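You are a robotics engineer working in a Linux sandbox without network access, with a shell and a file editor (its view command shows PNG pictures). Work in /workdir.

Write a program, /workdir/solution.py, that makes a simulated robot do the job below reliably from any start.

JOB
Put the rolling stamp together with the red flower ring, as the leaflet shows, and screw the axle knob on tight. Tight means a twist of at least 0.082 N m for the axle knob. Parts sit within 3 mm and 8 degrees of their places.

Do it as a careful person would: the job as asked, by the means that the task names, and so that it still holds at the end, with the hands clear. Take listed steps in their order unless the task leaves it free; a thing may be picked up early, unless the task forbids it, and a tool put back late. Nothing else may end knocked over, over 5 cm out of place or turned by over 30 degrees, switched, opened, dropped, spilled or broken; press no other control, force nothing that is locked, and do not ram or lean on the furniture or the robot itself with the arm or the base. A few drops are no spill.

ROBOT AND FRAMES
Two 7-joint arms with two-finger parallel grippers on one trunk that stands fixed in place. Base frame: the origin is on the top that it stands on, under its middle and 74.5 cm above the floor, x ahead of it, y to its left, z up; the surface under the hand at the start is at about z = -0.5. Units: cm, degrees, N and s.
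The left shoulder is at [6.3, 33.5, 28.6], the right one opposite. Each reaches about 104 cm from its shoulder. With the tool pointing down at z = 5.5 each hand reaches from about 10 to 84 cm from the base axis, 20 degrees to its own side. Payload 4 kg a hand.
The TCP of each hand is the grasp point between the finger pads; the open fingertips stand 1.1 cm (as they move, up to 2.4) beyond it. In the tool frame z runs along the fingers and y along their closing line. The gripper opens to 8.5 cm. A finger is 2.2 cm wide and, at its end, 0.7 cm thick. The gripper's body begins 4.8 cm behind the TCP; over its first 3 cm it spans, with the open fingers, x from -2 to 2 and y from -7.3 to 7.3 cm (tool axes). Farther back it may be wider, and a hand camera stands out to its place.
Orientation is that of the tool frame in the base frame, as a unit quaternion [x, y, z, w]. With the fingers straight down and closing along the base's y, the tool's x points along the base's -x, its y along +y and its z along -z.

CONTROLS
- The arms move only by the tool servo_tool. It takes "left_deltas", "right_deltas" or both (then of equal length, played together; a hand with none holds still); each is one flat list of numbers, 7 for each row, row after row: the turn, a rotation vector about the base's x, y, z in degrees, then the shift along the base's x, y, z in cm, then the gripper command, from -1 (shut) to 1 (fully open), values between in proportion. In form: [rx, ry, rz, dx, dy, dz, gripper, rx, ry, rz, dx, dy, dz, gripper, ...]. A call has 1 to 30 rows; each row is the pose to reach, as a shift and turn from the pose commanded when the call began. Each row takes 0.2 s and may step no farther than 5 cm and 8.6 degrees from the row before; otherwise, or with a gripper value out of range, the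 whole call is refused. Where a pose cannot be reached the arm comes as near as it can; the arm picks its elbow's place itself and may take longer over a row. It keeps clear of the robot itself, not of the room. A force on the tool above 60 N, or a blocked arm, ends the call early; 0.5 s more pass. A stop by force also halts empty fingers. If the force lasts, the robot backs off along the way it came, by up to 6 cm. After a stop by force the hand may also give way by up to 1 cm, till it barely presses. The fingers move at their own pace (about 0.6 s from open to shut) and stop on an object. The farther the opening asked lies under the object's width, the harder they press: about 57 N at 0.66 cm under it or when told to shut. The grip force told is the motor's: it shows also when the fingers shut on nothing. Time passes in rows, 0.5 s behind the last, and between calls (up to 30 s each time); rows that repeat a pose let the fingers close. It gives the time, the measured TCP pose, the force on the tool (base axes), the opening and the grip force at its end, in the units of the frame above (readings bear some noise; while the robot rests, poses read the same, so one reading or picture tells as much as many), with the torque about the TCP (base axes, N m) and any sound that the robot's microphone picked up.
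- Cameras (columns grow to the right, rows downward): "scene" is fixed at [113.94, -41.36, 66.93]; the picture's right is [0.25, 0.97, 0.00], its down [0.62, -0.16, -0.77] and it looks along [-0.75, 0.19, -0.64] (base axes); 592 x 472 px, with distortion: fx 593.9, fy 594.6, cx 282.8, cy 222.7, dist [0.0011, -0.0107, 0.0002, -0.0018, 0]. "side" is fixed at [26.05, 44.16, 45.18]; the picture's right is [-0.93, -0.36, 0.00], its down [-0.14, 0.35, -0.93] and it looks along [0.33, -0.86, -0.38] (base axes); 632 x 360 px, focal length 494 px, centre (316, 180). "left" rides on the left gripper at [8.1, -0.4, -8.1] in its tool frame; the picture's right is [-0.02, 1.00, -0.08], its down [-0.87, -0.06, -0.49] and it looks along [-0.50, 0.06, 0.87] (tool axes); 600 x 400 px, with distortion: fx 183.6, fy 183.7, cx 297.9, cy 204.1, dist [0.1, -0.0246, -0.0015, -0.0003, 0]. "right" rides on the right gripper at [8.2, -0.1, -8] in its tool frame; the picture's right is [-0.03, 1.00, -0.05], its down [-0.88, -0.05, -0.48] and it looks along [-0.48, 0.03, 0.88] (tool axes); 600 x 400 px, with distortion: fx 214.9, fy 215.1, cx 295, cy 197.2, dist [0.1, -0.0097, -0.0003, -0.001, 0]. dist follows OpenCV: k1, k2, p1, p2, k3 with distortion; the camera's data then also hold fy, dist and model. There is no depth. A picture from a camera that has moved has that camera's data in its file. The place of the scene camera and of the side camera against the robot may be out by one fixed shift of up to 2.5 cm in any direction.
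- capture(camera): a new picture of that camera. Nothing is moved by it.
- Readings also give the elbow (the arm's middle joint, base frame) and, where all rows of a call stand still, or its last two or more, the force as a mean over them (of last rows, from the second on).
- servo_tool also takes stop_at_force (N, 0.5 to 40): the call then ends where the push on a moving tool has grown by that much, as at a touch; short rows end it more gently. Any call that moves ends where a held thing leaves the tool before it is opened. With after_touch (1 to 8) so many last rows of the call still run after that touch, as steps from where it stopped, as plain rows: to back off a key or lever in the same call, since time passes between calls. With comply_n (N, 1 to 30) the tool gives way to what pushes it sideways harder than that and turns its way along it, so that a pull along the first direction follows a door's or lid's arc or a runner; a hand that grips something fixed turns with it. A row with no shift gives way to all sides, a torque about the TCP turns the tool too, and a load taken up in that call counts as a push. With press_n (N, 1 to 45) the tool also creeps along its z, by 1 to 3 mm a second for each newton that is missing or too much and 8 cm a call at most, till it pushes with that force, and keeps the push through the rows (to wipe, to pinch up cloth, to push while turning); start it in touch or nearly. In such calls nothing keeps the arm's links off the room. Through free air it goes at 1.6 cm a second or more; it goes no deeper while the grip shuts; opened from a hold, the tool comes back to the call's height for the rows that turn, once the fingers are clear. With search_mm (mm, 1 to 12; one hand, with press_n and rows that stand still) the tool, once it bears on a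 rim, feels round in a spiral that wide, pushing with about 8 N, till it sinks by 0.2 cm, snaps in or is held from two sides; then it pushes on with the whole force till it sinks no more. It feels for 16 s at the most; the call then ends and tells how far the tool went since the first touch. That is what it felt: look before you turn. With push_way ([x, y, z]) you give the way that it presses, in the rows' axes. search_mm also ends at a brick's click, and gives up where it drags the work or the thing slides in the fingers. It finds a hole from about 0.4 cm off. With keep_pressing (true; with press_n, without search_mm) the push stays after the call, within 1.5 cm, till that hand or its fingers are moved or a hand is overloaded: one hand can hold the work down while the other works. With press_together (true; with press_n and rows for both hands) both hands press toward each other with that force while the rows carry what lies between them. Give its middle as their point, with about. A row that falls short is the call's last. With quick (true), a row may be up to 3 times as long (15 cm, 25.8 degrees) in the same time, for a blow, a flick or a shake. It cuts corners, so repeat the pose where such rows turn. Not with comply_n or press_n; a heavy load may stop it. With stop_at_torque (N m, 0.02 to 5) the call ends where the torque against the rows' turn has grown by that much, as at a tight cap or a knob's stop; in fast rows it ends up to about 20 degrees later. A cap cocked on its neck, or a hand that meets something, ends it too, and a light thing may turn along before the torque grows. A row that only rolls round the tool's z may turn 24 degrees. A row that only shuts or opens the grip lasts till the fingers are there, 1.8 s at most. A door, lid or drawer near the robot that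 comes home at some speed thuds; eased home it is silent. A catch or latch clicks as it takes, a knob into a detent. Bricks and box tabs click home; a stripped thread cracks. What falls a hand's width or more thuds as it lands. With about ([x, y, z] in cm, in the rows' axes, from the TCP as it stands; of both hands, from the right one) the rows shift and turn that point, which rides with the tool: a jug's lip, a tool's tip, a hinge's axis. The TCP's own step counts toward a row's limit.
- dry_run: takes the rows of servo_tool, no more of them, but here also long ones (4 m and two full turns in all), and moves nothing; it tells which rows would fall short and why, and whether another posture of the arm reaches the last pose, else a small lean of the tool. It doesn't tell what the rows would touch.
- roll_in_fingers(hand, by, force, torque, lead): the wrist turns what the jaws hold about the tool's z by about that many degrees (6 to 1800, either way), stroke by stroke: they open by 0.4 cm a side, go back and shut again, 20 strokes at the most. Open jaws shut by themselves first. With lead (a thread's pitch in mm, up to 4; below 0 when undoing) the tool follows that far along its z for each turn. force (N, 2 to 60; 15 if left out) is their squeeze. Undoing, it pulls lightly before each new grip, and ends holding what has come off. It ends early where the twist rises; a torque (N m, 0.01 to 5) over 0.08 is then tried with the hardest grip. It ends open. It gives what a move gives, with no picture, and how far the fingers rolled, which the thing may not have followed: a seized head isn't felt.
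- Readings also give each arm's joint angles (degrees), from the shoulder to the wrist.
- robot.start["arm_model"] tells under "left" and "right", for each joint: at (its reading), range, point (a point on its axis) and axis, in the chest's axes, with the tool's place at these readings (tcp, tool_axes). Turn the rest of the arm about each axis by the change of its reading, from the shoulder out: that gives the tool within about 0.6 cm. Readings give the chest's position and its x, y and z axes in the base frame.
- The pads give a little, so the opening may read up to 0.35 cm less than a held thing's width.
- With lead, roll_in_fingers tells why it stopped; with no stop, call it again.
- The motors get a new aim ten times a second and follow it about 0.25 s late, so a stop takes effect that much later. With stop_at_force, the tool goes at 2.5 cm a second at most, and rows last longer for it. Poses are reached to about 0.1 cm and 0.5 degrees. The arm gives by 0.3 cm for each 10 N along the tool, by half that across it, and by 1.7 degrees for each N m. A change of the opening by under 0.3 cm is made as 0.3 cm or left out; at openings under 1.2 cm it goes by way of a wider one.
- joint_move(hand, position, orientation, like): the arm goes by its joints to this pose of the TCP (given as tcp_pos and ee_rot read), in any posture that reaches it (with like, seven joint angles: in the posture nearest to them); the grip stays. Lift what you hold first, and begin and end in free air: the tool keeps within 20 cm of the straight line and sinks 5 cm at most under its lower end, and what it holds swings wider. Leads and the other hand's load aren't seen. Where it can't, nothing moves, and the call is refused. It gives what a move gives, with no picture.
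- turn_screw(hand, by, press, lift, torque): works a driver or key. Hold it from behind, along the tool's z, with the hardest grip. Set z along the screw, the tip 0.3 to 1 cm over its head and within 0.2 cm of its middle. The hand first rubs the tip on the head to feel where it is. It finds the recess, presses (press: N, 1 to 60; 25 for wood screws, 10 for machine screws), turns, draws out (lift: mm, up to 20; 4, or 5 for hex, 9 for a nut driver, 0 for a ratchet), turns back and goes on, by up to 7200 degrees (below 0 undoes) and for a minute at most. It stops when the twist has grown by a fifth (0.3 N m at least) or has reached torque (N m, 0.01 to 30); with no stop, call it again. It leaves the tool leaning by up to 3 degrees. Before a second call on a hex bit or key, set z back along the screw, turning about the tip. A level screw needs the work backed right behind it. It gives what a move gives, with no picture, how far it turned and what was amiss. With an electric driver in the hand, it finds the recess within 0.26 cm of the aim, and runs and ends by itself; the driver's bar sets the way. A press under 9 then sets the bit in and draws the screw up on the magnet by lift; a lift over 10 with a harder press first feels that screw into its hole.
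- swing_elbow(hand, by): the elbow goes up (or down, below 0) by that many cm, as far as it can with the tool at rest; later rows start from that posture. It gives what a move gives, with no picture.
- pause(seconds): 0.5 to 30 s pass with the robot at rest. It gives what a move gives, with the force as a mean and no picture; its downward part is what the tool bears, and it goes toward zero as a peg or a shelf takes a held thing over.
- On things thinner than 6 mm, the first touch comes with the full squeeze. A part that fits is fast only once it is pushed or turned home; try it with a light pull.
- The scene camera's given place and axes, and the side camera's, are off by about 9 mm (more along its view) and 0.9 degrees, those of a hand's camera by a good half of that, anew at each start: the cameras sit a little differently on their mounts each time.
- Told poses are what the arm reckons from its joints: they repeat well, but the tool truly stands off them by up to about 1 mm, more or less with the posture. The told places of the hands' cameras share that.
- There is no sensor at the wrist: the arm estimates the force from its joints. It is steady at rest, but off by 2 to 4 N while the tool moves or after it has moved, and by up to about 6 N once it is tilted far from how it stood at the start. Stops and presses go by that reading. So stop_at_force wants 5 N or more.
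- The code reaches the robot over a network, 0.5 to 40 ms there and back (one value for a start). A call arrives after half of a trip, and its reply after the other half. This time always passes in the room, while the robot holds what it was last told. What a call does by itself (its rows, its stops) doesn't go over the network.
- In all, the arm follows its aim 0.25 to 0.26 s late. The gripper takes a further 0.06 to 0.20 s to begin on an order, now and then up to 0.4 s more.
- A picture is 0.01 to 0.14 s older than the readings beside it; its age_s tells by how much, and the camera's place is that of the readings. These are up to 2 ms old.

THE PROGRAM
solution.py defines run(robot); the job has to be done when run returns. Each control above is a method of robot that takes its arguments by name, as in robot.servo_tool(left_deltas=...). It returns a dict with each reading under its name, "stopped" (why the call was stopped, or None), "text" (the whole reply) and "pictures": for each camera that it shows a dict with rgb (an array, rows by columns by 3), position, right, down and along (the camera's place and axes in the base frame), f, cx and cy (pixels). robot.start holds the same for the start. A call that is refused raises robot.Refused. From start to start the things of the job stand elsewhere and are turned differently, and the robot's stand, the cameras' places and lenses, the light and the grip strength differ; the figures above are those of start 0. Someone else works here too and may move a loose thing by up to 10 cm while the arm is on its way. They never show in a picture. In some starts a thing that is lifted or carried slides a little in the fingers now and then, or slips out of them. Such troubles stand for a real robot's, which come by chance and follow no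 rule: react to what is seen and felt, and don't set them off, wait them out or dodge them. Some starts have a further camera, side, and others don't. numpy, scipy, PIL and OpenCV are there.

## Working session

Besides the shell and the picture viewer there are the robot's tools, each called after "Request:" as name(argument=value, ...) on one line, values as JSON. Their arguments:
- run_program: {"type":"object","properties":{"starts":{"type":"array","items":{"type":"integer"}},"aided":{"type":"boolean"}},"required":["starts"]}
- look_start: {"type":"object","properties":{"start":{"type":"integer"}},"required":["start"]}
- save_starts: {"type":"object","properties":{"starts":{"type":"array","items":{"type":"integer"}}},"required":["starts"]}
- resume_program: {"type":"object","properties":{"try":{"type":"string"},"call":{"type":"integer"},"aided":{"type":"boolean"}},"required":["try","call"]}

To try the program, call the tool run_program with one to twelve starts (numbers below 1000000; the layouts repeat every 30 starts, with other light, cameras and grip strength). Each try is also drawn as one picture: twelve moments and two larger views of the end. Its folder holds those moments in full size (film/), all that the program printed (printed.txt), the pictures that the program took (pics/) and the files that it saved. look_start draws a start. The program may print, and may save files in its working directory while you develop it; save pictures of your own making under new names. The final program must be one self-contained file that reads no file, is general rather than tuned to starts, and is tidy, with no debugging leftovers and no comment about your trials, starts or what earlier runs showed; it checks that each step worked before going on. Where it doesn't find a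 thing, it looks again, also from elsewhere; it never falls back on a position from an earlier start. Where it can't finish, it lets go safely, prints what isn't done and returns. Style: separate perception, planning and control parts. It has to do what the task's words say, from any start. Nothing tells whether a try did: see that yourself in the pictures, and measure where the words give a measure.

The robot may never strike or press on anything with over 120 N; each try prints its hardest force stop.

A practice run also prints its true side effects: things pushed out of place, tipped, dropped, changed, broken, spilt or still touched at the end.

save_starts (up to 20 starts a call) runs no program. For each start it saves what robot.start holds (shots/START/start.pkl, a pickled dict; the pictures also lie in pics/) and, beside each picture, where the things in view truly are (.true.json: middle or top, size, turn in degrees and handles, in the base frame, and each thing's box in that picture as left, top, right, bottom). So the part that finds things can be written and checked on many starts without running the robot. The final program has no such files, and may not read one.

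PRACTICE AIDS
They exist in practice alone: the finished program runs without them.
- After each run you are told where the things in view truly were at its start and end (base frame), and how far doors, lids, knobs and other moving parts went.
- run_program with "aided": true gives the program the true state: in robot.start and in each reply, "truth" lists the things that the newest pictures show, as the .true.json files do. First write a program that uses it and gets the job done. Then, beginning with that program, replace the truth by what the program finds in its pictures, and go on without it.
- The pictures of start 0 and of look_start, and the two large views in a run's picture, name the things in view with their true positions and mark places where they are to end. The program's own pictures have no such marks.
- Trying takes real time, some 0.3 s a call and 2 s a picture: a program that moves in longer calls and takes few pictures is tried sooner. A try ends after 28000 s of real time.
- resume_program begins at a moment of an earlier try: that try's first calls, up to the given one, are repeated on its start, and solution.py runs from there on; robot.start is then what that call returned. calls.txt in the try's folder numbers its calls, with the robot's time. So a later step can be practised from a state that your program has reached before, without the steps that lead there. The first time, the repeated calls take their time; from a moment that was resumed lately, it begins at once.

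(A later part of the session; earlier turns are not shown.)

```bash
cd /workdir && ls && ls src && wc -l src/*.py && cat build.py && diff -r src src_063
```

```text
__pycache__
build.py
dbg.py
dev_both.py
dev_collect.py
dev_drop.py
dev_log.py
dev_ring.py
dev_skew.py
dev_top.py
dev_twist.py
dev_wind.py
dev_x.py
devlib.py
e.py
ed.py
first.py
lay.py
lm
meas.pkl
meas.py
mont.py
o0.pkl
o0.txt
o1.pkl
o1.txt
p0.txt
p1.txt
pics
probe_twist.py
rep.sh
runs
shots
show.py
sol.py
sol_053.py
solution.py
solution_063.py
src
src_033
src_035
src_037
src_044
src_045
src_053
src_063
start0
t1.py
t10.py
t11.py
t12.py
t13.py
t14.py
t15.py
t16.py
t17.py
t18.py
t19.py
t2.py
t20.py
t21.py
t22.py
t23.py
t24.py
t25.py
t26.py
t27.py
t28.py
t29.py
t3.py
t30.py
t31.py
t32.py
t33.py
t34.py
t35.py
t36.py
t37.py
t38.py
t39.py
t4.py
t40.py
t41.py
t42.py
t43.py
t44.py
t45.py
t46.py
t47.py
t48.py
t49.py
t5.py
t50.py
t51.py
t52.py
t53.py
t54.py
t55.py
t56.py
t57.py
t58.py
t59.py
t6.py
t7.py
t8.py
t9.py
tr.sh
truths.pkl
v
a_head.py
b_things.py
c_vision.py
d_search.py
e_planning.py
g_control.py
h_job.py
   93 src/a_head.py
  102 src/b_things.py
  311 src/c_vision.py
  311 src/d_search.py
  389 src/e_planning.py
  136 src/g_control.py
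  469 src/h_job.py
 1811 total
import glob,sys
def source(upto='z'):
    return ''.join(open(f).read() for f in sorted(glob.glob('/workdir/src/[a-z]_*.py')) if f.split('/')[-1][0]<=upto)
if __name__=='__main__':
    s=source()
    if len(sys.argv)>1: s+=''.join('\n\n'+open('/workdir/'+a).read() for a in sys.argv[1:])
    open('/workdir/solution.py','w').write(s); open('/workdir/sol.py','w').write(source())
diff -r src/g_control.py src_063/g_control.py
41,44d40
<     def grip_force(self):
<         return float(self._read('gripper_force'))
< 
<     @property
46c42
<         return self.grip_force > 1.2
---
>         return self._read('gripper_force') > 1.2
100c96
<             if self.grip_force > FIRM_GRIP:
---
>             if self._read('gripper_force') > FIRM_GRIP:
105c101
<     def lift_elbow(self, allowed=4.0):
---
>     def lift_elbow(self):
108c104
<         if sunk > allowed:
---
>         if sunk > 4.0:
110c106
<                 self._call('swing_elbow', hand=self.side, by=float(sunk - allowed / 4))
---
>                 self._call('swing_elbow', hand=self.side, by=float(sunk - 1.0))
diff -r src/h_job.py src_063/h_job.py
15d14
< WEAK_GRIP = 25.0
395,396c394,396
<     def grip_knob(self, heading, squeeze):
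<         worker = self.worker
---
>     def turn_knob(self, first, last, squeeze):
>         """One stroke between two headings, following the thread down; tells whether the knob held against it."""
>         worker, stacked = self.worker, self.scene.stacked
398c398
<         worker.follow([start, *straight(start, self.knob_grip(heading), turn_step=16)])
---
>         worker.follow([start, *straight(start, self.knob_grip(first), turn_step=16)])
401,412c401,402
< 
<     def twist_to(self, heading):
<         """Turn the hand about the knob; returns the twist then felt, without end if that has stopped the hand."""
<         worker = self.worker
<         worker.go(self.knob_grip(heading), stop_at_torque=2 * TIGHT)
<         return np.inf if 'torque' in (worker.reading['stopped'] or '') else worker.twist
< 
<     def turn_knob(self, first, last):
<         """One stroke between two headings, following the thread down; tells whether the knob held against it."""
<         worker, stacked = self.worker, self.scene.stacked
<         self.grip_knob(first, 0.3)
<         gripped = self.twist_to(last)
---
>         worker.go(self.knob_grip(last), stop_at_torque=2 * TIGHT)
>         stopped, gripped = 'torque' in (worker.reading['stopped'] or ''), worker.twist
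417,429c407
<         return twist >= TIGHT
< 
<     def try_knob(self, first):
<         """Turn the hand in small steps, open and then with a firm grip; tells whether the knob twice felt tight."""
<         worker, steps = self.worker, first - np.arange(5, TRY_TURN + 1, 5)
<         idle = np.median([self.twist_to(heading) for heading in steps])
<         self.grip_knob(first, 0.5)
<         if worker.grip_force < WEAK_GRIP:
<             worker.set_jaws(0.0)
<         counts = itertools.accumulate(int(self.twist_to(heading) >= idle + TIGHT) for heading in steps)
<         tight = any(count == 2 for count in counts)
<         worker.set_jaws(KNOB.width + 1.0)
<         return tight
---
>         return stopped or twist >= TIGHT
437c415
<             if stacked[KNOB] < KNOB.seat + 0.1 and self.try_knob(try_from):
---
>             if stacked[KNOB] < KNOB.seat + 0.1 and self.turn_knob(try_from, try_from - TRY_TURN, 0.5):
439c417
<             while not self.turn_knob(*station.stroke) and stacked[KNOB] > KNOB.seat:
---
>             while not self.turn_knob(*station.stroke, 0.3) and stacked[KNOB] > KNOB.seat:
```

```bash
cd /workdir && cat src/h_job.py
```

```text
# ======================================================================================
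# Control: the job
# ======================================================================================

SURVEY = (  # where along the board to look, and the swing and tilt of the hand for it
    (22, -50, 20), (22, 50, -10), (8, 70, 0), (8, 0, 30), (-8, 0, -20), (-8, -70, 0), (-22, -40, -10), (-22, 50, 20))
TAP_OFFSETS = [np.zeros(3)] * 2 + [*circle(0.06, 6), *circle(0.12, 10), *circle(0.19, 14), *circle(0.27, 18)]
SEAT_TOLERANCE = 0.3
HEIGHT_DOUBT = 0.2  # of heights that have been seen but not yet felt
SLIDE = 2.0     # how far a part may have slid down and still be in the fingers
TIGHT = 0.2     # well over the twist asked for, as the arm feels it only roughly
TRY_TURN = 30   # the twist rises and falls as the fingers slide round a tight knob: this far it peaks once
WEAK_GRIP = 25.0


class Job:
    """The worker finds, fetches and mounts the parts; the helper holds the handle for the knob."""

    def __init__(self, robot):
        self.robot = robot
        self.worker, self.helper = Arm(robot, 'left'), Arm(robot, 'right')
        self.scene = None
        self.overviews = []
        self.leaflet_doubt = 5.0
        self.height_error = 0.0         # how much higher than seen the first part is felt
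        self.part = self.held = None    # what the worker holds, and its place in the tool's frame
        self.held_mark = None           # where its outline lay in the picture when it was taken
        self.holding_handle = False

    def attempt(self, step, *arguments, tries=8):
        for remaining in reversed(range(tries)):
            try:
                return step(*arguments)
            except Trouble as trouble:
                self.let_go()
                if not remaining:
                    raise
                print(f'{trouble}; trying again')

    @property
    def floor(self):
        return self.scene.board.at[2]

    # ---- moving and looking ------------------------------------------------------------

    def still_things(self, *left_out):
        trunk = [(0, 0, 8, 100)] + [(*arm.limb.shoulder[:2], 4.6, 20) for arm in (self.worker, self.helper)]
        scene = self.scene
        return Obstacles(self.floor, np.array(trunk + scene.posts(*left_out)), scene.leaflet, self.leaflet_doubt)

    def obstacles(self, arm, *left_out):
        other = self.helper if arm is self.worker else self.worker
        return self.still_things(*left_out).beside(other.limb, other.pose, other.opening)

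    def load(self, slide=0.0):
        """Points on what the worker holds, in the tool's frame."""
        if not self.part:
            return np.zeros((0, 3))
        points = self.held.out(self.scene.shape(self.part).rim_points())
        return np.r_[points, points + slide * UP]

    def way_to(self, arm, goal, lowest=9.5, slide=0.0):
        return route(arm.limb, arm.pose, goal, self.obstacles(arm), arm.opening, self.load(slide), lowest)

    def travel(self, arm, goal, lowest=9.5, slide=0.0):
        arm.unwind()
        arm.lift_elbow()
        poses = self.way_to(arm, goal, lowest, slide)
        if poses is None:
            raise Trouble(f'the {arm.side} hand has no clear way')
        if not arm.follow(poses, settle=2):
            raise Trouble(f"the {arm.side} hand did not arrive ({arm.reading['stopped'] or 'it fell short'})")

    def look_from(self, pose):
        """The worker's view from a pose; it checks what is held and what has been moved."""
        self.travel(self.worker, pose, self.held.at[2] + 4 if self.part else 9.5)
        view = self.worker.look()
        if self.part:
            self.check_hold(view)
            view.hide(view.tool.out(self.load()))
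        self.scene.track(view)
        return view

    def look_round(self, sights, spot):
        """Views of points, each with a wish for the hand's swing and tilt."""
        worker, views = self.worker, []
        for point, *wish in sights:
            pose = plan_look(worker.limb, point, spot, wish, self.obstacles(worker), worker.opening)
            if pose and self.way_to(worker, pose):
                views.append(self.look_from(pose))
        return views

    # ---- finding the things ------------------------------------------------------------

    def draw_in(self, arm, board):
        """Lift a hand and bring it away from where a wall may be, before it turns."""
        limb, high = arm.limb, arm.pose.at_height(HIGH)
        azimuth = plan_overview(limb, limb.rest.heading, board).heading
        limb.rest = limb.raised(azimuth, REST_DISTANCE)
        arm.go(high, settle=0)
        arm.go(replace(high, at=limb.raised(azimuth, limb.distance(high.at)).at))

    def find_table(self):
        """Find the board and the leaflet roughly; the arm nearer to the board becomes the worker."""
        arms = self.worker, self.helper
        fixed, views = View(self.robot.start['pictures']['scene']), []
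        guess, _ = find_board([fixed])
        for arm in arms:
            self.draw_in(arm, guess)
        for swing in (0, 20, -20):
            for arm in arms:
                arm.reset_posture(plan_overview(arm.limb, arm.limb.rest.heading + swing, guess))
                views.append(arm.look())
            board, score = find_board([fixed, *views])
            if score > 0.28:
                align(fixed, guess, board)
                self.scene, self.overviews = Scene(board, find_leaflet(board, [fixed, *views])), views
                self.worker, self.helper = sorted(arms, key=lambda arm: arm.limb.distance(board.at))
                self.helper.limb.rest = plan_rest(self.helper.limb, self.scene)
                self.helper.go(self.helper.limb.rest)
                return
        raise Trouble('the board with the parts was not found')

    def survey(self):
        """Find all things, the board's height and how the worker's camera sits."""
        scene = self.scene
        views = self.look_round([(scene.board.out((x, 0, 0)), *wish) for x, *wish in SURVEY], (2, 0, 16))
        if len(views) < 3:
            raise Trouble('the board cannot be looked at from enough sides')
        scene.take_stock(views, self.worker.mount)
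        scene.leaflet, self.leaflet_doubt = find_leaflet(scene.board, self.overviews + views), 1.5

    def find_again(self, part):
        """Look for a part round where it was last, then over the whole board, then on top of other things."""
        scene = self.scene
        last = Frame.level((*scene.places.get(part, self.worker.pose).at[:2], self.floor))
        near = self.look_round([(last.at, -70, 0), (last.at, 0, 30), (last.at, 70, 0)], (4, 0, 16))
        if scene.refind([part], Plan(last, (18, 18), 0.15), near):
            return
        spots = scene.board.out([(x, y, 0) for x in (24, 0, -24) for y in (-9, 9)])
        wide = self.look_round([(spot, 0, 20) for spot in spots], (4, 0, 16))
        loose = [thing for thing in LOOSE_THINGS if thing not in scene.stacked]
        if not (part in scene.refind(loose, Plan(scene.board, BOARD_HALF + 20, 0.15), wide)
                or part is not HANDLE and scene.refind([part], Plan(last.shifted(3 * UP), (18, 18), 0.15), near)):
            raise Trouble(f'the {part.name} was not found')

    # ---- taking and putting down -------------------------------------------------------

    def choose_grip(self, part):
        """The best grip on a part to which the worker has a clear way, and the opening of the jaws before it."""
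        worker, place, obstacles = self.worker, self.scene.places[part], self.obstacles(self.worker)
        for grip in grips(worker.limb, part, place, self.scene, self.obstacles(worker, part)):
            stops = worker.pose, *looks_before(grip, part, place, self.floor)
            opening = opening_for(part, place, grip)
            if all(route(worker.limb, *leg, obstacles, opening) for leg in zip(stops, stops[1:])):
                return grip, opening
        self.find_again(part)
        raise Trouble(f'the {part.name} is out of reach')

    def locate(self, part):
        """Look at a part till the hand is over it and it is where it was expected; returns the grip."""
        scene, worker = self.scene, self.worker
        for _ in range(5):
            expected = scene.places[part]
            grip, worker.opening = self.choose_grip(part)
            views = [self.look_from(pose) for pose in looks_before(grip, part, expected, self.floor)]
            if scene.places[part] is not expected:
                continue
            place = scene.measure(part, views)
            if place is None:
                self.find_again(part)
                continue
            scene.places[part] = place
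            ends = (0, 0, 0), (part.along, 0, 0)
            if (norm(place.out(ends) - expected.out(ends)).max() < 0.8
                    and angle_between(place.axes[:, 2], expected.axes[:, 2]) < 7):
                if part is HANDLE:
                    return carried_to(worker.limb, grip.frame.inverse() @ expected, grip, place)
                return gripping(part, place, grip.heading, grip.tilt, scene)[0]
        raise Trouble(f'the {part.name} is not where it is seen')

    def take(self, part):
        worker, scene = self.worker, self.scene
        grip = self.locate(part)
        if not (worker.go(grip.shifted(1.5 * UP), step=1.5, settle=0)
                and worker.go(grip, step=0.4, settle=2, stop_at_force=8)):
            raise Trouble(f'the fingers met something beside the {part.name}')
        worker.close_on(part)
        self.part, self.held = part, worker.tool.inverse() @ squared_up(part, scene.places.pop(part), grip)
        if part is not HANDLE:
            self.held = self.held.shifted((0, -self.held.at[1], 0))
            self.held_mark = self.held_outline(worker.look(), 0.3)

    def held_outline(self, view, search):
        """How many pixels the held part, as the fingers squash it, lies off its place in the picture."""
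        squash = np.diag([1, min(1, (self.worker.width + 0.1) / self.part.width), 1])
        place = view.tool @ Frame(self.held.at, squash @ self.held.axes)
        return match(self.part.shape, place, view, search, least=0.3)[0]

    def check_hold(self, view):
        if not self.worker.holds:
            raise Trouble(f'the {self.part.name} is no longer in the fingers')
        if self.part is not HANDLE and norm(self.held_outline(view, 1.0) - self.held_mark) > 4.0:
            raise Trouble(f'the {self.part.name} has slid in the fingers')

    def put_down(self, poses):
        """Stand what the worker holds on the board, at the first of these poses that it has a clear way to."""
        worker, part = self.worker, self.part
        for pose in poses:
            approach = pose.shifted((SLIDE + 1) * UP), pose.at[2] - self.floor + 4, SLIDE
            if self.way_to(worker, *approach):
                break
        else:
            raise Trouble(f'there is no fit place for the {part.name}')
        self.travel(worker, *approach)
        if not worker.go(pose, step=0.3, stop_at_force=6):
            worker.go(pose, step=0.3, stop_at_force=6)      # the force is too rough to trust one stop
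        place = worker.tool @ self.held
        self.scene.places[part] = Frame.level((*place.at[:2], self.scene.ground(place.at)), place.yaw)
        self.release()

    def release(self):
        """Open and lift the worker's hand."""
        worker = self.worker
        width = max(worker.width, self.part.width if self.part else 0)
        worker.set_jaws(max(worker.opening, min(width + 1.1, WIDE_OPEN)))
        self.part = self.held = None
        worker.rise(self.floor + 12)

    def lay_down(self):
        self.put_down(plan_lay_down(self.worker.limb, self.part, self.held, self.scene, self.obstacles(self.worker)))

    def take_upright(self, part):
        """Take a part so that its axis lies along the fingers, standing it elsewhere first if need be."""
        for _ in range(3):
            self.take(part)
            if angle_between(self.held.axes[:, 2], -UP) < 3 and self.worker.pose.tilt == 0:
                return
            self.lay_down()
        raise Trouble(f'the {part.name} cannot be taken from straight above')

    def let_go(self):
        """Empty both hands without harm, after a step went wrong."""
        worker = self.worker
        if self.part and worker.holds:
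            try:
                worker.rise(min(worker.pose.at[2] + SLIDE + 1, self.floor + 14))
                return self.lay_down()
            except Trouble:
                worker.go(worker.pose.at_height(self.floor), step=0.4, stop_at_force=6)
        if self.scene:
            self.release()
        if self.holding_handle:
            self.travel(worker, worker.limb.rest)
            self.free_handle()

    # ---- the handle --------------------------------------------------------------------

    def station(self, *left_out):
        """The plan for working on the handle, which is first moved if both arms can't reach it."""
        scene, limbs = self.scene, (self.worker.limb, self.helper.limb)
        for _ in range(3):
            if HANDLE not in scene.places:
                self.find_again(HANDLE)
            station = plan_station(*limbs, scene.places[HANDLE], scene, self.still_things(HANDLE, *left_out))
            if station:
                return station
            self.take(HANDLE)
            self.put_down(plan_relocation(*limbs, self.worker.pose, self.held, scene, self.still_things()))
        raise Trouble('there is no place where both hands reach the handle')

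    def look_down_axle(self, station):
        """The handle's place, as exactly as the camera gives it from straight above, and that view."""
        view = self.look_from(over_axle(station.handle, station.heading))
        handle = self.scene.measure_axle(view)
        if handle is None:
            self.find_again(HANDLE)
            raise Trouble('the handle is not where it was')
        self.scene.places[HANDLE] = handle
        ends = (0, 0, 0), (HANDLE_END.along, 0, 0)
        if norm(handle.out(ends) - station.handle.out(ends)).max() > 1.5:
            raise Trouble('the handle has been moved')
        return handle, view

    def hold_handle(self, station):
        self.worker.opening = KNOB.width + 1.0
        helper, (handle, _) = self.helper, self.look_down_axle(station)
        heading = station.hold.heading + wrap(handle.yaw - station.handle.yaw)
        hold, _ = gripping(HANDLE_END, handle, heading, station.hold.tilt, self.scene)
        helper.opening, self.holding_handle = HOLD_OPENING, True
        self.travel(helper, backed_off(station.hold))
        if not helper.go(hold, step=1.0, stop_at_force=9):
            raise Trouble('the fingers met something beside the handle')
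        helper.close_on(HANDLE_END)

    def free_handle(self):
        helper = self.helper
        if helper.pose.at[2] < self.floor + 8:
            helper.set_jaws(HOLD_OPENING)
            helper.go(backed_off(helper.pose), step=1.5)
        self.travel(helper, helper.limb.rest)
        self.holding_handle = False

    # ---- assembling --------------------------------------------------------------------

    def ease_ring(self, pose):
        """Lower the squashed ring to a pose, and open the jaws step by step till it is round again."""
        worker, reach = self.worker, fingertip_reach(self.worker.width)
        worker.go(pose, step=0.4, stop_at_force=8)
        for opening in np.arange(RING.width - 0.55, worker.opening + 0.1, -0.4)[::-1]:
            worker.set_jaws(opening)
        self.held = self.held.shifted((fingertip_reach(worker.width) - reach) * UP)

    def thread_on(self, station):
        """Tap the held part on the axle (the ring on the drum) till it goes over it, and lower it to its seat."""
        worker, part = self.worker, self.part
        handle, _ = self.look_down_axle(station)

        def foot_at(height, offset=0.0):
            return Pose.placing(self.held.at, handle.at + offset + height * UP, station.heading)

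        self.look_from(foot_at(AXLE_TOP + 1.2))
        if part is KNOB:
            worker.go(foot_at(AXLE_TOP - 0.2), step=0.12, stop_at_force=6)
            return
        entry = AXLE_TOP
        if part is RING:
            entry = DRUM.seat + DRUM.shape.height
            self.ease_ring(foot_at(entry + 0.2))
        for offset in TAP_OFFSETS:
            above, below = foot_at(entry + 0.3, offset), foot_at(entry - 0.55, offset)
            worker.go(above, step=0.4, stop_at_force=9)
            if worker.go(below, step=0.12, stop_at_force=6) and worker.tool.at[2] < below.at[2] + 0.2:
                worker.go(foot_at(part.seat + 0.05, offset), step=0.3, stop_at_force=7)
                return
            if worker.tool.at[2] > above.at[2] + 0.2:
                break
        worker.go(foot_at(AXLE_TOP + 1.2), step=1.0)
        raise Trouble(f'the {part.name} does not go on')

    def sits(self, part):
        """Whether the topmost part is seen round the axle and felt at its height; it is pushed down if need be."""
        worker, station = self.worker, self.station()
        handle, view = self.look_down_axle(station)
        if not self.scene.round_axle(part, view):
            return False
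        first = part is ASSEMBLY_ORDER[0]
        tolerance = SEAT_TOLERANCE + first * HEIGHT_DOUBT
        top = self.scene.stacked[part] + part.shape.height + self.height_error
        worker.opening = max(2 * part.shape.tubes[-1][1] + 0.3, 1.4)
        tips = fingertip_reach(worker.opening) * UP
        on_top = Pose.placing(tips, handle.at + top * UP, station.heading)
        clear = on_top.shifted((AXLE_TOP + 2.5 - top) * UP)
        self.travel(worker, clear)
        for force in (8, 14, 8, 25, 8):
            worker.go(clear, step=1.5)
            worker.go(on_top.shifted(-0.7 * UP), step=0.3, stop_at_force=force)
            gap = worker.tool.at[2] - on_top.at[2]
            if gap < tolerance and force == 8:
                break
        worker.rise(self.floor + 12)
        if first and abs(gap) < tolerance:
            self.height_error = gap
        return abs(gap) < tolerance

    def mount(self, part):
        """Put a part on the axle; one that has slipped from the fingers is first sought there."""
        scene = self.scene
        if part in scene.places:
            station = self.station(part)
            self.take_upright(part)
            self.thread_on(station)
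            self.release()
        scene.stacked[part] = AXLE_TOP if part is KNOB else part.seat
        if not self.sits(part):
            del scene.stacked[part]
            self.find_again(part)
            raise Trouble(f'the {part.name} is not on the axle')

    def knob_grip(self, heading):
        foot = self.scene.places[HANDLE].at + self.scene.stacked[KNOB] * UP
        return Pose.placing((fingertip_reach(KNOB.width) + KNOB.tips) * UP, foot, heading)

    def reach_knob(self, station):
        """Look where the knob is, and bring the open fingers round it."""
        worker = self.worker
        self.look_down_axle(station)
        grip = self.knob_grip(station.heading)
        self.travel(worker, grip.shifted(2.5 * UP))
        if not worker.go(grip, step=0.4, stop_at_force=8):
            raise Trouble('the fingers met something beside the axle knob')

    def grip_knob(self, heading, squeeze):
        worker = self.worker
        start = self.knob_grip(worker.pose.heading)
        worker.follow([start, *straight(start, self.knob_grip(heading), turn_step=16)])
        worker.lift_elbow()
        worker.close_on(replace(KNOB, squeeze=squeeze))

    def twist_to(self, heading):
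        """Turn the hand about the knob; returns the twist then felt, without end if that has stopped the hand."""
        worker = self.worker
        worker.go(self.knob_grip(heading), stop_at_torque=2 * TIGHT)
        return np.inf if 'torque' in (worker.reading['stopped'] or '') else worker.twist

    def turn_knob(self, first, last):
        """One stroke between two headings, following the thread down; tells whether the knob held against it."""
        worker, stacked = self.worker, self.scene.stacked
        self.grip_knob(first, 0.3)
        gripped = self.twist_to(last)
        stacked[KNOB] = max(stacked[KNOB] - (first - worker.pose.heading) / 360 * THREAD_PITCH, KNOB.seat)
        worker.set_jaws(KNOB.width + 1.0)
        twist = gripped - worker.twist
        worker.lift_elbow()
        return twist >= TIGHT

    def try_knob(self, first):
        """Turn the hand in small steps, open and then with a firm grip; tells whether the knob twice felt tight."""
        worker, steps = self.worker, first - np.arange(5, TRY_TURN + 1, 5)
        idle = np.median([self.twist_to(heading) for heading in steps])
        self.grip_knob(first, 0.5)
        if worker.grip_force < WEAK_GRIP:
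            worker.set_jaws(0.0)
        counts = itertools.accumulate(int(self.twist_to(heading) >= idle + TIGHT) for heading in steps)
        tight = any(count == 2 for count in counts)
        worker.set_jaws(KNOB.width + 1.0)
        return tight

    def screw_home(self, station):
        """Turn the knob till it holds, and holds again when it is taken anew and tried."""
        stacked = self.scene.stacked
        try_from = max(station.heading, station.stroke[1] + TRY_TURN)
        for _ in range(20):
            self.reach_knob(station)
            if stacked[KNOB] < KNOB.seat + 0.1 and self.try_knob(try_from):
                return
            while not self.turn_knob(*station.stroke) and stacked[KNOB] > KNOB.seat:
                pass
            self.worker.rise(self.floor + 12)
        raise Trouble('the axle knob does not come tight')

    def tighten_knob(self):
        station = self.station()
        self.hold_handle(station)
        self.screw_home(station)
        self.worker.rise(self.floor + 12)
        self.travel(self.worker, over_axle(station.handle, station.heading))
        self.free_handle()
        if not self.sits(KNOB):
            raise Trouble('the axle knob sticks before it is home')
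        print('The stamp is put together and its axle knob is tight.')


def run(robot):
    job = Job(robot)
    steps = [('finding the board', job.find_table), ('finding the parts', job.survey),
             *((f'putting on the {part.name}', job.mount, part) for part in ASSEMBLY_ORDER),
             ('screwing the axle knob tight', job.tighten_knob)]
    try:
        while steps:
            job.attempt(*steps[0][1:])
            steps.pop(0)
    except Trouble as trouble:
        print(f'{trouble}. Not done: {", ".join(step[0] for step in steps)}.')
    if job.scene:
        with contextlib.suppress(Trouble):
            job.travel(job.worker, job.worker.limb.rest)
```

```bash
cd /workdir && cat src/g_control.py; cat ed.py; cat dev_log.py; cat rep.sh
```

```text
# ======================================================================================
# Control: one arm
# ======================================================================================

FIRM_GRIP = 5.0


class Arm:
    """Moves one hand and keeps its latest readings."""

    def __init__(self, robot, side):
        self.robot, self.side, self.reading = robot, side, robot.start
        joints = robot.start['arm_model'][side]['point']
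        self.limb = Limb(vec(*joints[0][:2], joints[1][2]) + robot.start['chest position'], self.tool.at)
        self.mount = Mount()
        self.aim = self.tool                # what the arm was last told
        self.pose = Pose(self.tool.at, self.tool.yaw)
        self.opening = WIDE_OPEN
        self.cramped = False                # whether it has fallen short of a pose with nothing in its way

    def _read(self, name):
        return np.array(self.reading[f'{self.side}_{name}'], float)

    def _call(self, control, **arguments):
        try:
            self.reading = getattr(self.robot, control)(**arguments)
        except self.robot.Refused as refusal:
            raise Trouble(f'the {self.side} arm refused a move ({refusal})') from refusal

    @property
    def tool(self):
        return Frame(self._read('tcp_pos'), Rotation.from_quat(self._read('ee_rot')).as_matrix())

    @property
    def width(self):
        return float(self._read('gripper_width'))

    @property
    def grip_force(self):
        return float(self._read('gripper_force'))

    @property
    def holds(self):
        return self.grip_force > 1.2

    @property
    def twist(self):
        """The torque on the tool about the upright, with the arm's own error in it."""
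        return self._read('torque')[2]

    def follow(self, poses, settle=1, **stops):
        """Run through the poses; tells whether the arm got to the last."""
        poses = list(poses) + [poses[-1]] * settle
        for first in range(0, len(poses), 30):
            chunk = poses[first:first + 30]
            self._call('servo_tool', **{f'{self.side}_deltas': self._rows(chunk)}, **stops)
            if not self._arrived(chunk):
                return False
        return True

    def _rows(self, poses):
        """The rows for these poses; a hand that was stopped askew comes to the first in several."""
        moves = [np.r_[turn_vector(pose.frame.axes @ self.aim.axes.T), pose.at - self.aim.at] for pose in poses]
        lead_in = np.linspace(0, moves[0], int(norm(moves[0][:3]) / 8.55) + 2)[1:-1]
        jaws = np.clip(self.opening / WIDE_OPEN * 2 - 1, -1, 1)
        return [float(value) for move in (*lead_in, *moves) for value in (*move, jaws)]

    def _arrived(self, poses):
        """Note where a move through these poses has ended; tells whether that is at the last."""
        self.pose, self.aim = poses[-1], poses[-1].frame
        if self.reading['stopped'] or self._miss(self.pose) > 1.0:
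            self.cramped |= not self.reading['stopped']
            near, self.aim = min(poses, key=self._miss), self.tool
            self.pose = replace(near, at=self.aim.at, heading=near.heading + wrap(self.aim.yaw - near.frame.yaw))
            return False
        return True

    def _miss(self, pose):
        return norm(pose.at - self.tool.at) + norm(turn_vector(pose.frame.axes @ self.tool.axes.T)) / 5

    def go(self, pose, step=3.0, settle=1, **stops):
        return self.follow(straight(self.pose, pose, step), settle, **stops)

    def rise(self, height):
        """Go up to this height, straight up for the first bit."""
        if self.pose.at[2] < height - 0.5:
            self.go(self.pose.shifted(min(1.5, height - self.pose.at[2]) * UP), step=0.75, settle=0)
            self.go(self.limb.within_reach(self.pose.at_height(height)))

    def set_jaws(self, opening):
        self.opening = opening
        self.follow([self.pose], settle=2)

    def close_on(self, part):
        """Close the jaws on a part; on a soft one step by step, till they press firmly."""
        for squeeze in part.squeeze + np.arange(0, part.give + 0.1, 0.45):
            self.set_jaws(part.width - squeeze)
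            if self.grip_force > FIRM_GRIP:
                break
        if not self.holds or self.width > part.width + 0.3:
            raise Trouble(f'the fingers did not get hold of the {part.name}')

    def lift_elbow(self, allowed=4.0):
        """Bring the elbow up again, where the plans expect it, if it has sunk sideways."""
        sunk = self.limb.joints(self.tool)[1][2] - self._read('elbow')[2]
        if sunk > allowed:
            with contextlib.suppress(Trouble):
                self._call('swing_elbow', hand=self.side, by=float(sunk - allowed / 4))

    def unwind(self):
        """Regain the usual posture, high in the air, if it is cramped or the shoulder or wrist has flipped."""
        flipped = abs(self._read('joint angles') - self._usual_joints(self.pose))[[0, 4]].max() > 90
        if flipped or self.cramped:
            self.rise(HIGH)
            self.go(self.limb.raised(self.limb.azimuth(self.pose.at), REST_DISTANCE))
            self.lift_elbow()
            with contextlib.suppress(Trouble):
                self.reset_posture(self.pose)
            self.cramped = False

    def _usual_joints(self, pose):
        azimuth = self.limb.azimuth(self.limb.joints(pose.frame)[0])
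        return [float(-azimuth if self.side == 'left' else azimuth), 15, 0, 80, 0, 70, 0]

    def reset_posture(self, pose):
        """Go to a pose by the joints, ending with the elbow up and the wrist untwisted."""
        self._call('joint_move', hand=self.side, position=pose.at.tolist(), like=self._usual_joints(pose),
                   orientation=Rotation.from_matrix(pose.frame.axes).as_quat().tolist())
        self._arrived([pose])
        self.follow([self.pose])

    def look(self):
        picture = self.robot.capture(camera=self.side)['pictures'][self.side]
        return View(picture, self.mount, self.tool, self.width)
def sub(path, old, new, count=1):
    s=open(path).read()
    assert old in s, (path, old)
    open(path,'w').write(s.replace(old,new,count))
def between(path, a, b, new):
    s=open(path).read(); i=s.index(a); j=s.index(b,i+1) if b else len(s)
    open(path,'w').write(s[:i]+new+s[j:])
A,B,C,D,P,G,H=['/workdir/src/'+n+'.py' for n in 'a_head b_things c_vision d_search e_planning g_control h_job'.split()]
L='/workdir/dev_log.py'
import pickle, time, traceback, os
_run=run
NAMES={'roller handle':HANDLE,'spacer':SPACER,'roller drum':DRUM,'flower ring':RING,'side disc':DISC,'axle knob':KNOB,'dot ring':SPARE_RING}
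LOG=[]; TR={}; JOB=[None]; TXT=[]
def note(*a): TXT.append(' '.join(str(x) for x in a))
class Spy:
    def __init__(s,robot): s.r=robot; s.start=robot.start; s.Refused=robot.Refused; s.n=0; s.last=robot.start
    def __getattr__(s,name):
        def call(**kw):
            r=getattr(s.r,name)(**kw); s.n+=1
            for t in r.get('truth',[]) or []: TR[t['name']]=t
            if name=='capture':
                j=JOB[0]; h=kw['camera']; a=j.worker if j.worker.side==h else j.helper
                LOG.append(dict(n=s.n,pic=r['pictures'][h],h=h,r={k:v for k,v in a.reading.items() if k not in('pictures','truth')},truth={t['name']:t for t in r.get('truth',[]) or []},
                    mount=a.mount.error.copy(),part=j.part and j.part.name,held=j.held and (j.held.at,j.held.axes),stack=[f.name for f in traceback.extract_stack()[:-1] if f.name not in('call','g','look','attempt','run','<module>')][-4:],
                    places=j.scene and {p.name:(f.at,f.axes) for p,f in j.scene.places.items()},stacked=j.scene and {p.name:z for p,z in j.scene.stacked.items()},board=j.scene and (j.scene.board.at,j.scene.board.axes),leaflet=j.scene and (j.scene.leaflet.at,j.scene.leaflet.axes)))
                note(s.n,'pic',LOG[-1]['stack'])
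            elif name=='pause': s.last=r
            else:
                s.last=r; h='left' if 'left_deltas' in kw or kw.get('hand')=='left' else 'right'
                extra=[l for l in r['text'].split('\n') if not l.startswith(('clock','left_','right_','chest','left joints','right joints'))]
                note(s.n,h[0],'t',r['clock'],[f.name for f in traceback.extract_stack()[:-1] if f.name not in('call','_call','_tap','_tap2','g','go','follow','attempt','run','<module>')][-2:],r[h+'_tcp_pos'],'F',r[h+'_force'],'T',r[h+'_torque'][2],'el',r[h+'_elbow'][2],'w',r[h+'_gripper_width'],r[h+'_gripper_force'],(r['stopped'] or '')[:70],[l for l in extra if any(w in l for w in('sound','hear','thud','crack','microph'))] or '')
            return r
        return call
_init=Job.__init__
def init(self,robot): JOB[0]=self; _init(self,robot)
Job.__init__=init
_print=print
def print(*a): note('PRINT',*a); _print(*a)
def wrap_method(cls,name,after):
    f=getattr(cls,name)
    def g(self,*a,**k):
        r=f(self,*a,**k); after(self,r,*a); return r
    setattr(cls,name,g)
def true_at(part):
    for n,p in NAMES.items():
        if p is part and n in TR:
            t=TR[n]; at=vec(*t['centre'][:2],t['foot_top_z'][0])
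            return at-(7.65*way(t['yaw']) if part is HANDLE else 0)
def _m(self,r,part,views):
    t=true_at(part); note('   measure',part.name,None if r is None else (r.at.round(2),round(r.tilt),None if t is None else (r.at-t).round(2)))
wrap_method(Scene,'measure',_m)
_match=match
def _ch(self,r,view):
    if self.part is not HANDLE:
        s,b=self.held_outline(view,1.0),None; note('   hold',self.part.name,self.held.at.round(3),'px',(s-self.held_mark).round(2),b and round(b,2),'true',true_held(self,view))
_check=Job.check_hold
def _ch2(self,view): _ch(self,None,view); _check(self,view)
Job.check_hold=_ch2
def run(robot):
    t=time.time(); s=Spy(robot)
    try: _run(s)
    except Exception: note(traceback.format_exc()); _print(traceback.format_exc().splitlines()[-1])
    finally:
        _print('calls',s.n,'pics',len(LOG),'clock',s.last['clock'],'real %.0f'%(time.time()-t))
        [pickle.dump(LOG[k:k+40],open('log%02d.pkl'%(k//40),'wb')) for k in range(0,len(LOG),40)]; open('trace.txt','w').write('\n'.join(TXT)+'\n')

def _tap(self,pose,step=3.0,settle=1,**k):
    r=_go(self,pose,step,settle,**k); j=JOB[0]
    if step==0.12:
        h=j.scene.places[HANDLE]; d=self.tool.out(j.held.at)-h.at; note('   TAP',j.part.name,'ok' if r and self.tool.at[2]<pose.at[2]+0.2 else 'BLOCKED',(turn(-pose.heading*UP)@d*(1,-1,1)).round(3),self._read('force'))
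    return r
_go=Arm.go; Arm.go=_tap

def true_held(j,view):
    for n,p in NAMES.items():
        if p is j.part and n in LOG[-1]['truth']:
            t=LOG[-1]['truth'][n]; return (view.tool.into(vec(*t['centre']))-j.held.out(p.shape.height/2*UP)).round(2),t['tilt']
def _tk(self,r,part):
    if part is not HANDLE: note('   taken',part.name,self.held_mark.round(2),'true',true_held(self,self.worker))
wrap_method(Job,'take',_tk)

def _ma(self,r,view):
    t=true_at(HANDLE); note('   axle',None if r is None else (r.at.round(2),round(r.yaw,1),None if t is None else (r.at-t).round(2)))
wrap_method(Scene,'measure_axle',_ma)
def _tn(self,r,*a): note('   TURN twist %d height %.2f'%(r,self.scene.stacked[KNOB]))
wrap_method(Job,'turn_knob',_tn)
def _st(self,r,part,*a): note('   SITS',part.name,r)
wrap_method(Job,'sits',_st)
def _tap2(self,pose,step=3.0,settle=1,**k):
    r=_tap(self,pose,step,settle,**k)
    if step==0.3 and k.get('stop_at_force',0)>=8: note('   PRESS gap %.2f'%(self.tool.at[2]-pose.at[2]-0.7),k)
    return r
Arm.go=_tap2

TW=[]
def _tw(self,r,*a): TW.append(round(float(r),2))
wrap_method(Job,'twist_to',_tw)
_try=Job.try_knob
def _try2(self,first):
    TW.clear(); r=_try(self,first); note('   TRY',r,'height %.2f'%self.scene.stacked[KNOB],TW[:6],TW[6:]); return r
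Job.try_knob=_try2
# usage: rep.sh 028
for d in runs/$1_start*; do f=$d/trace.txt; echo "== $(basename $d) turns: $(grep TURN $f | awk '{printf "%s/%s\n", $3,$5}' | tail -4 | tr '\n' ' ') n=$(grep -c TURN $f) blocked $(grep -v knob $f | grep -c BLOCKED) gaps $(grep PRESS $f | awk '{printf "%s ",$3}') minelbow $(grep -o ' el [0-9.]*' $f | awk '{print $2}' | sort -n | head -1) lifts $(grep -c lift_elbow $f) $(grep -ciE 'thud|crack' $f)"; done
```

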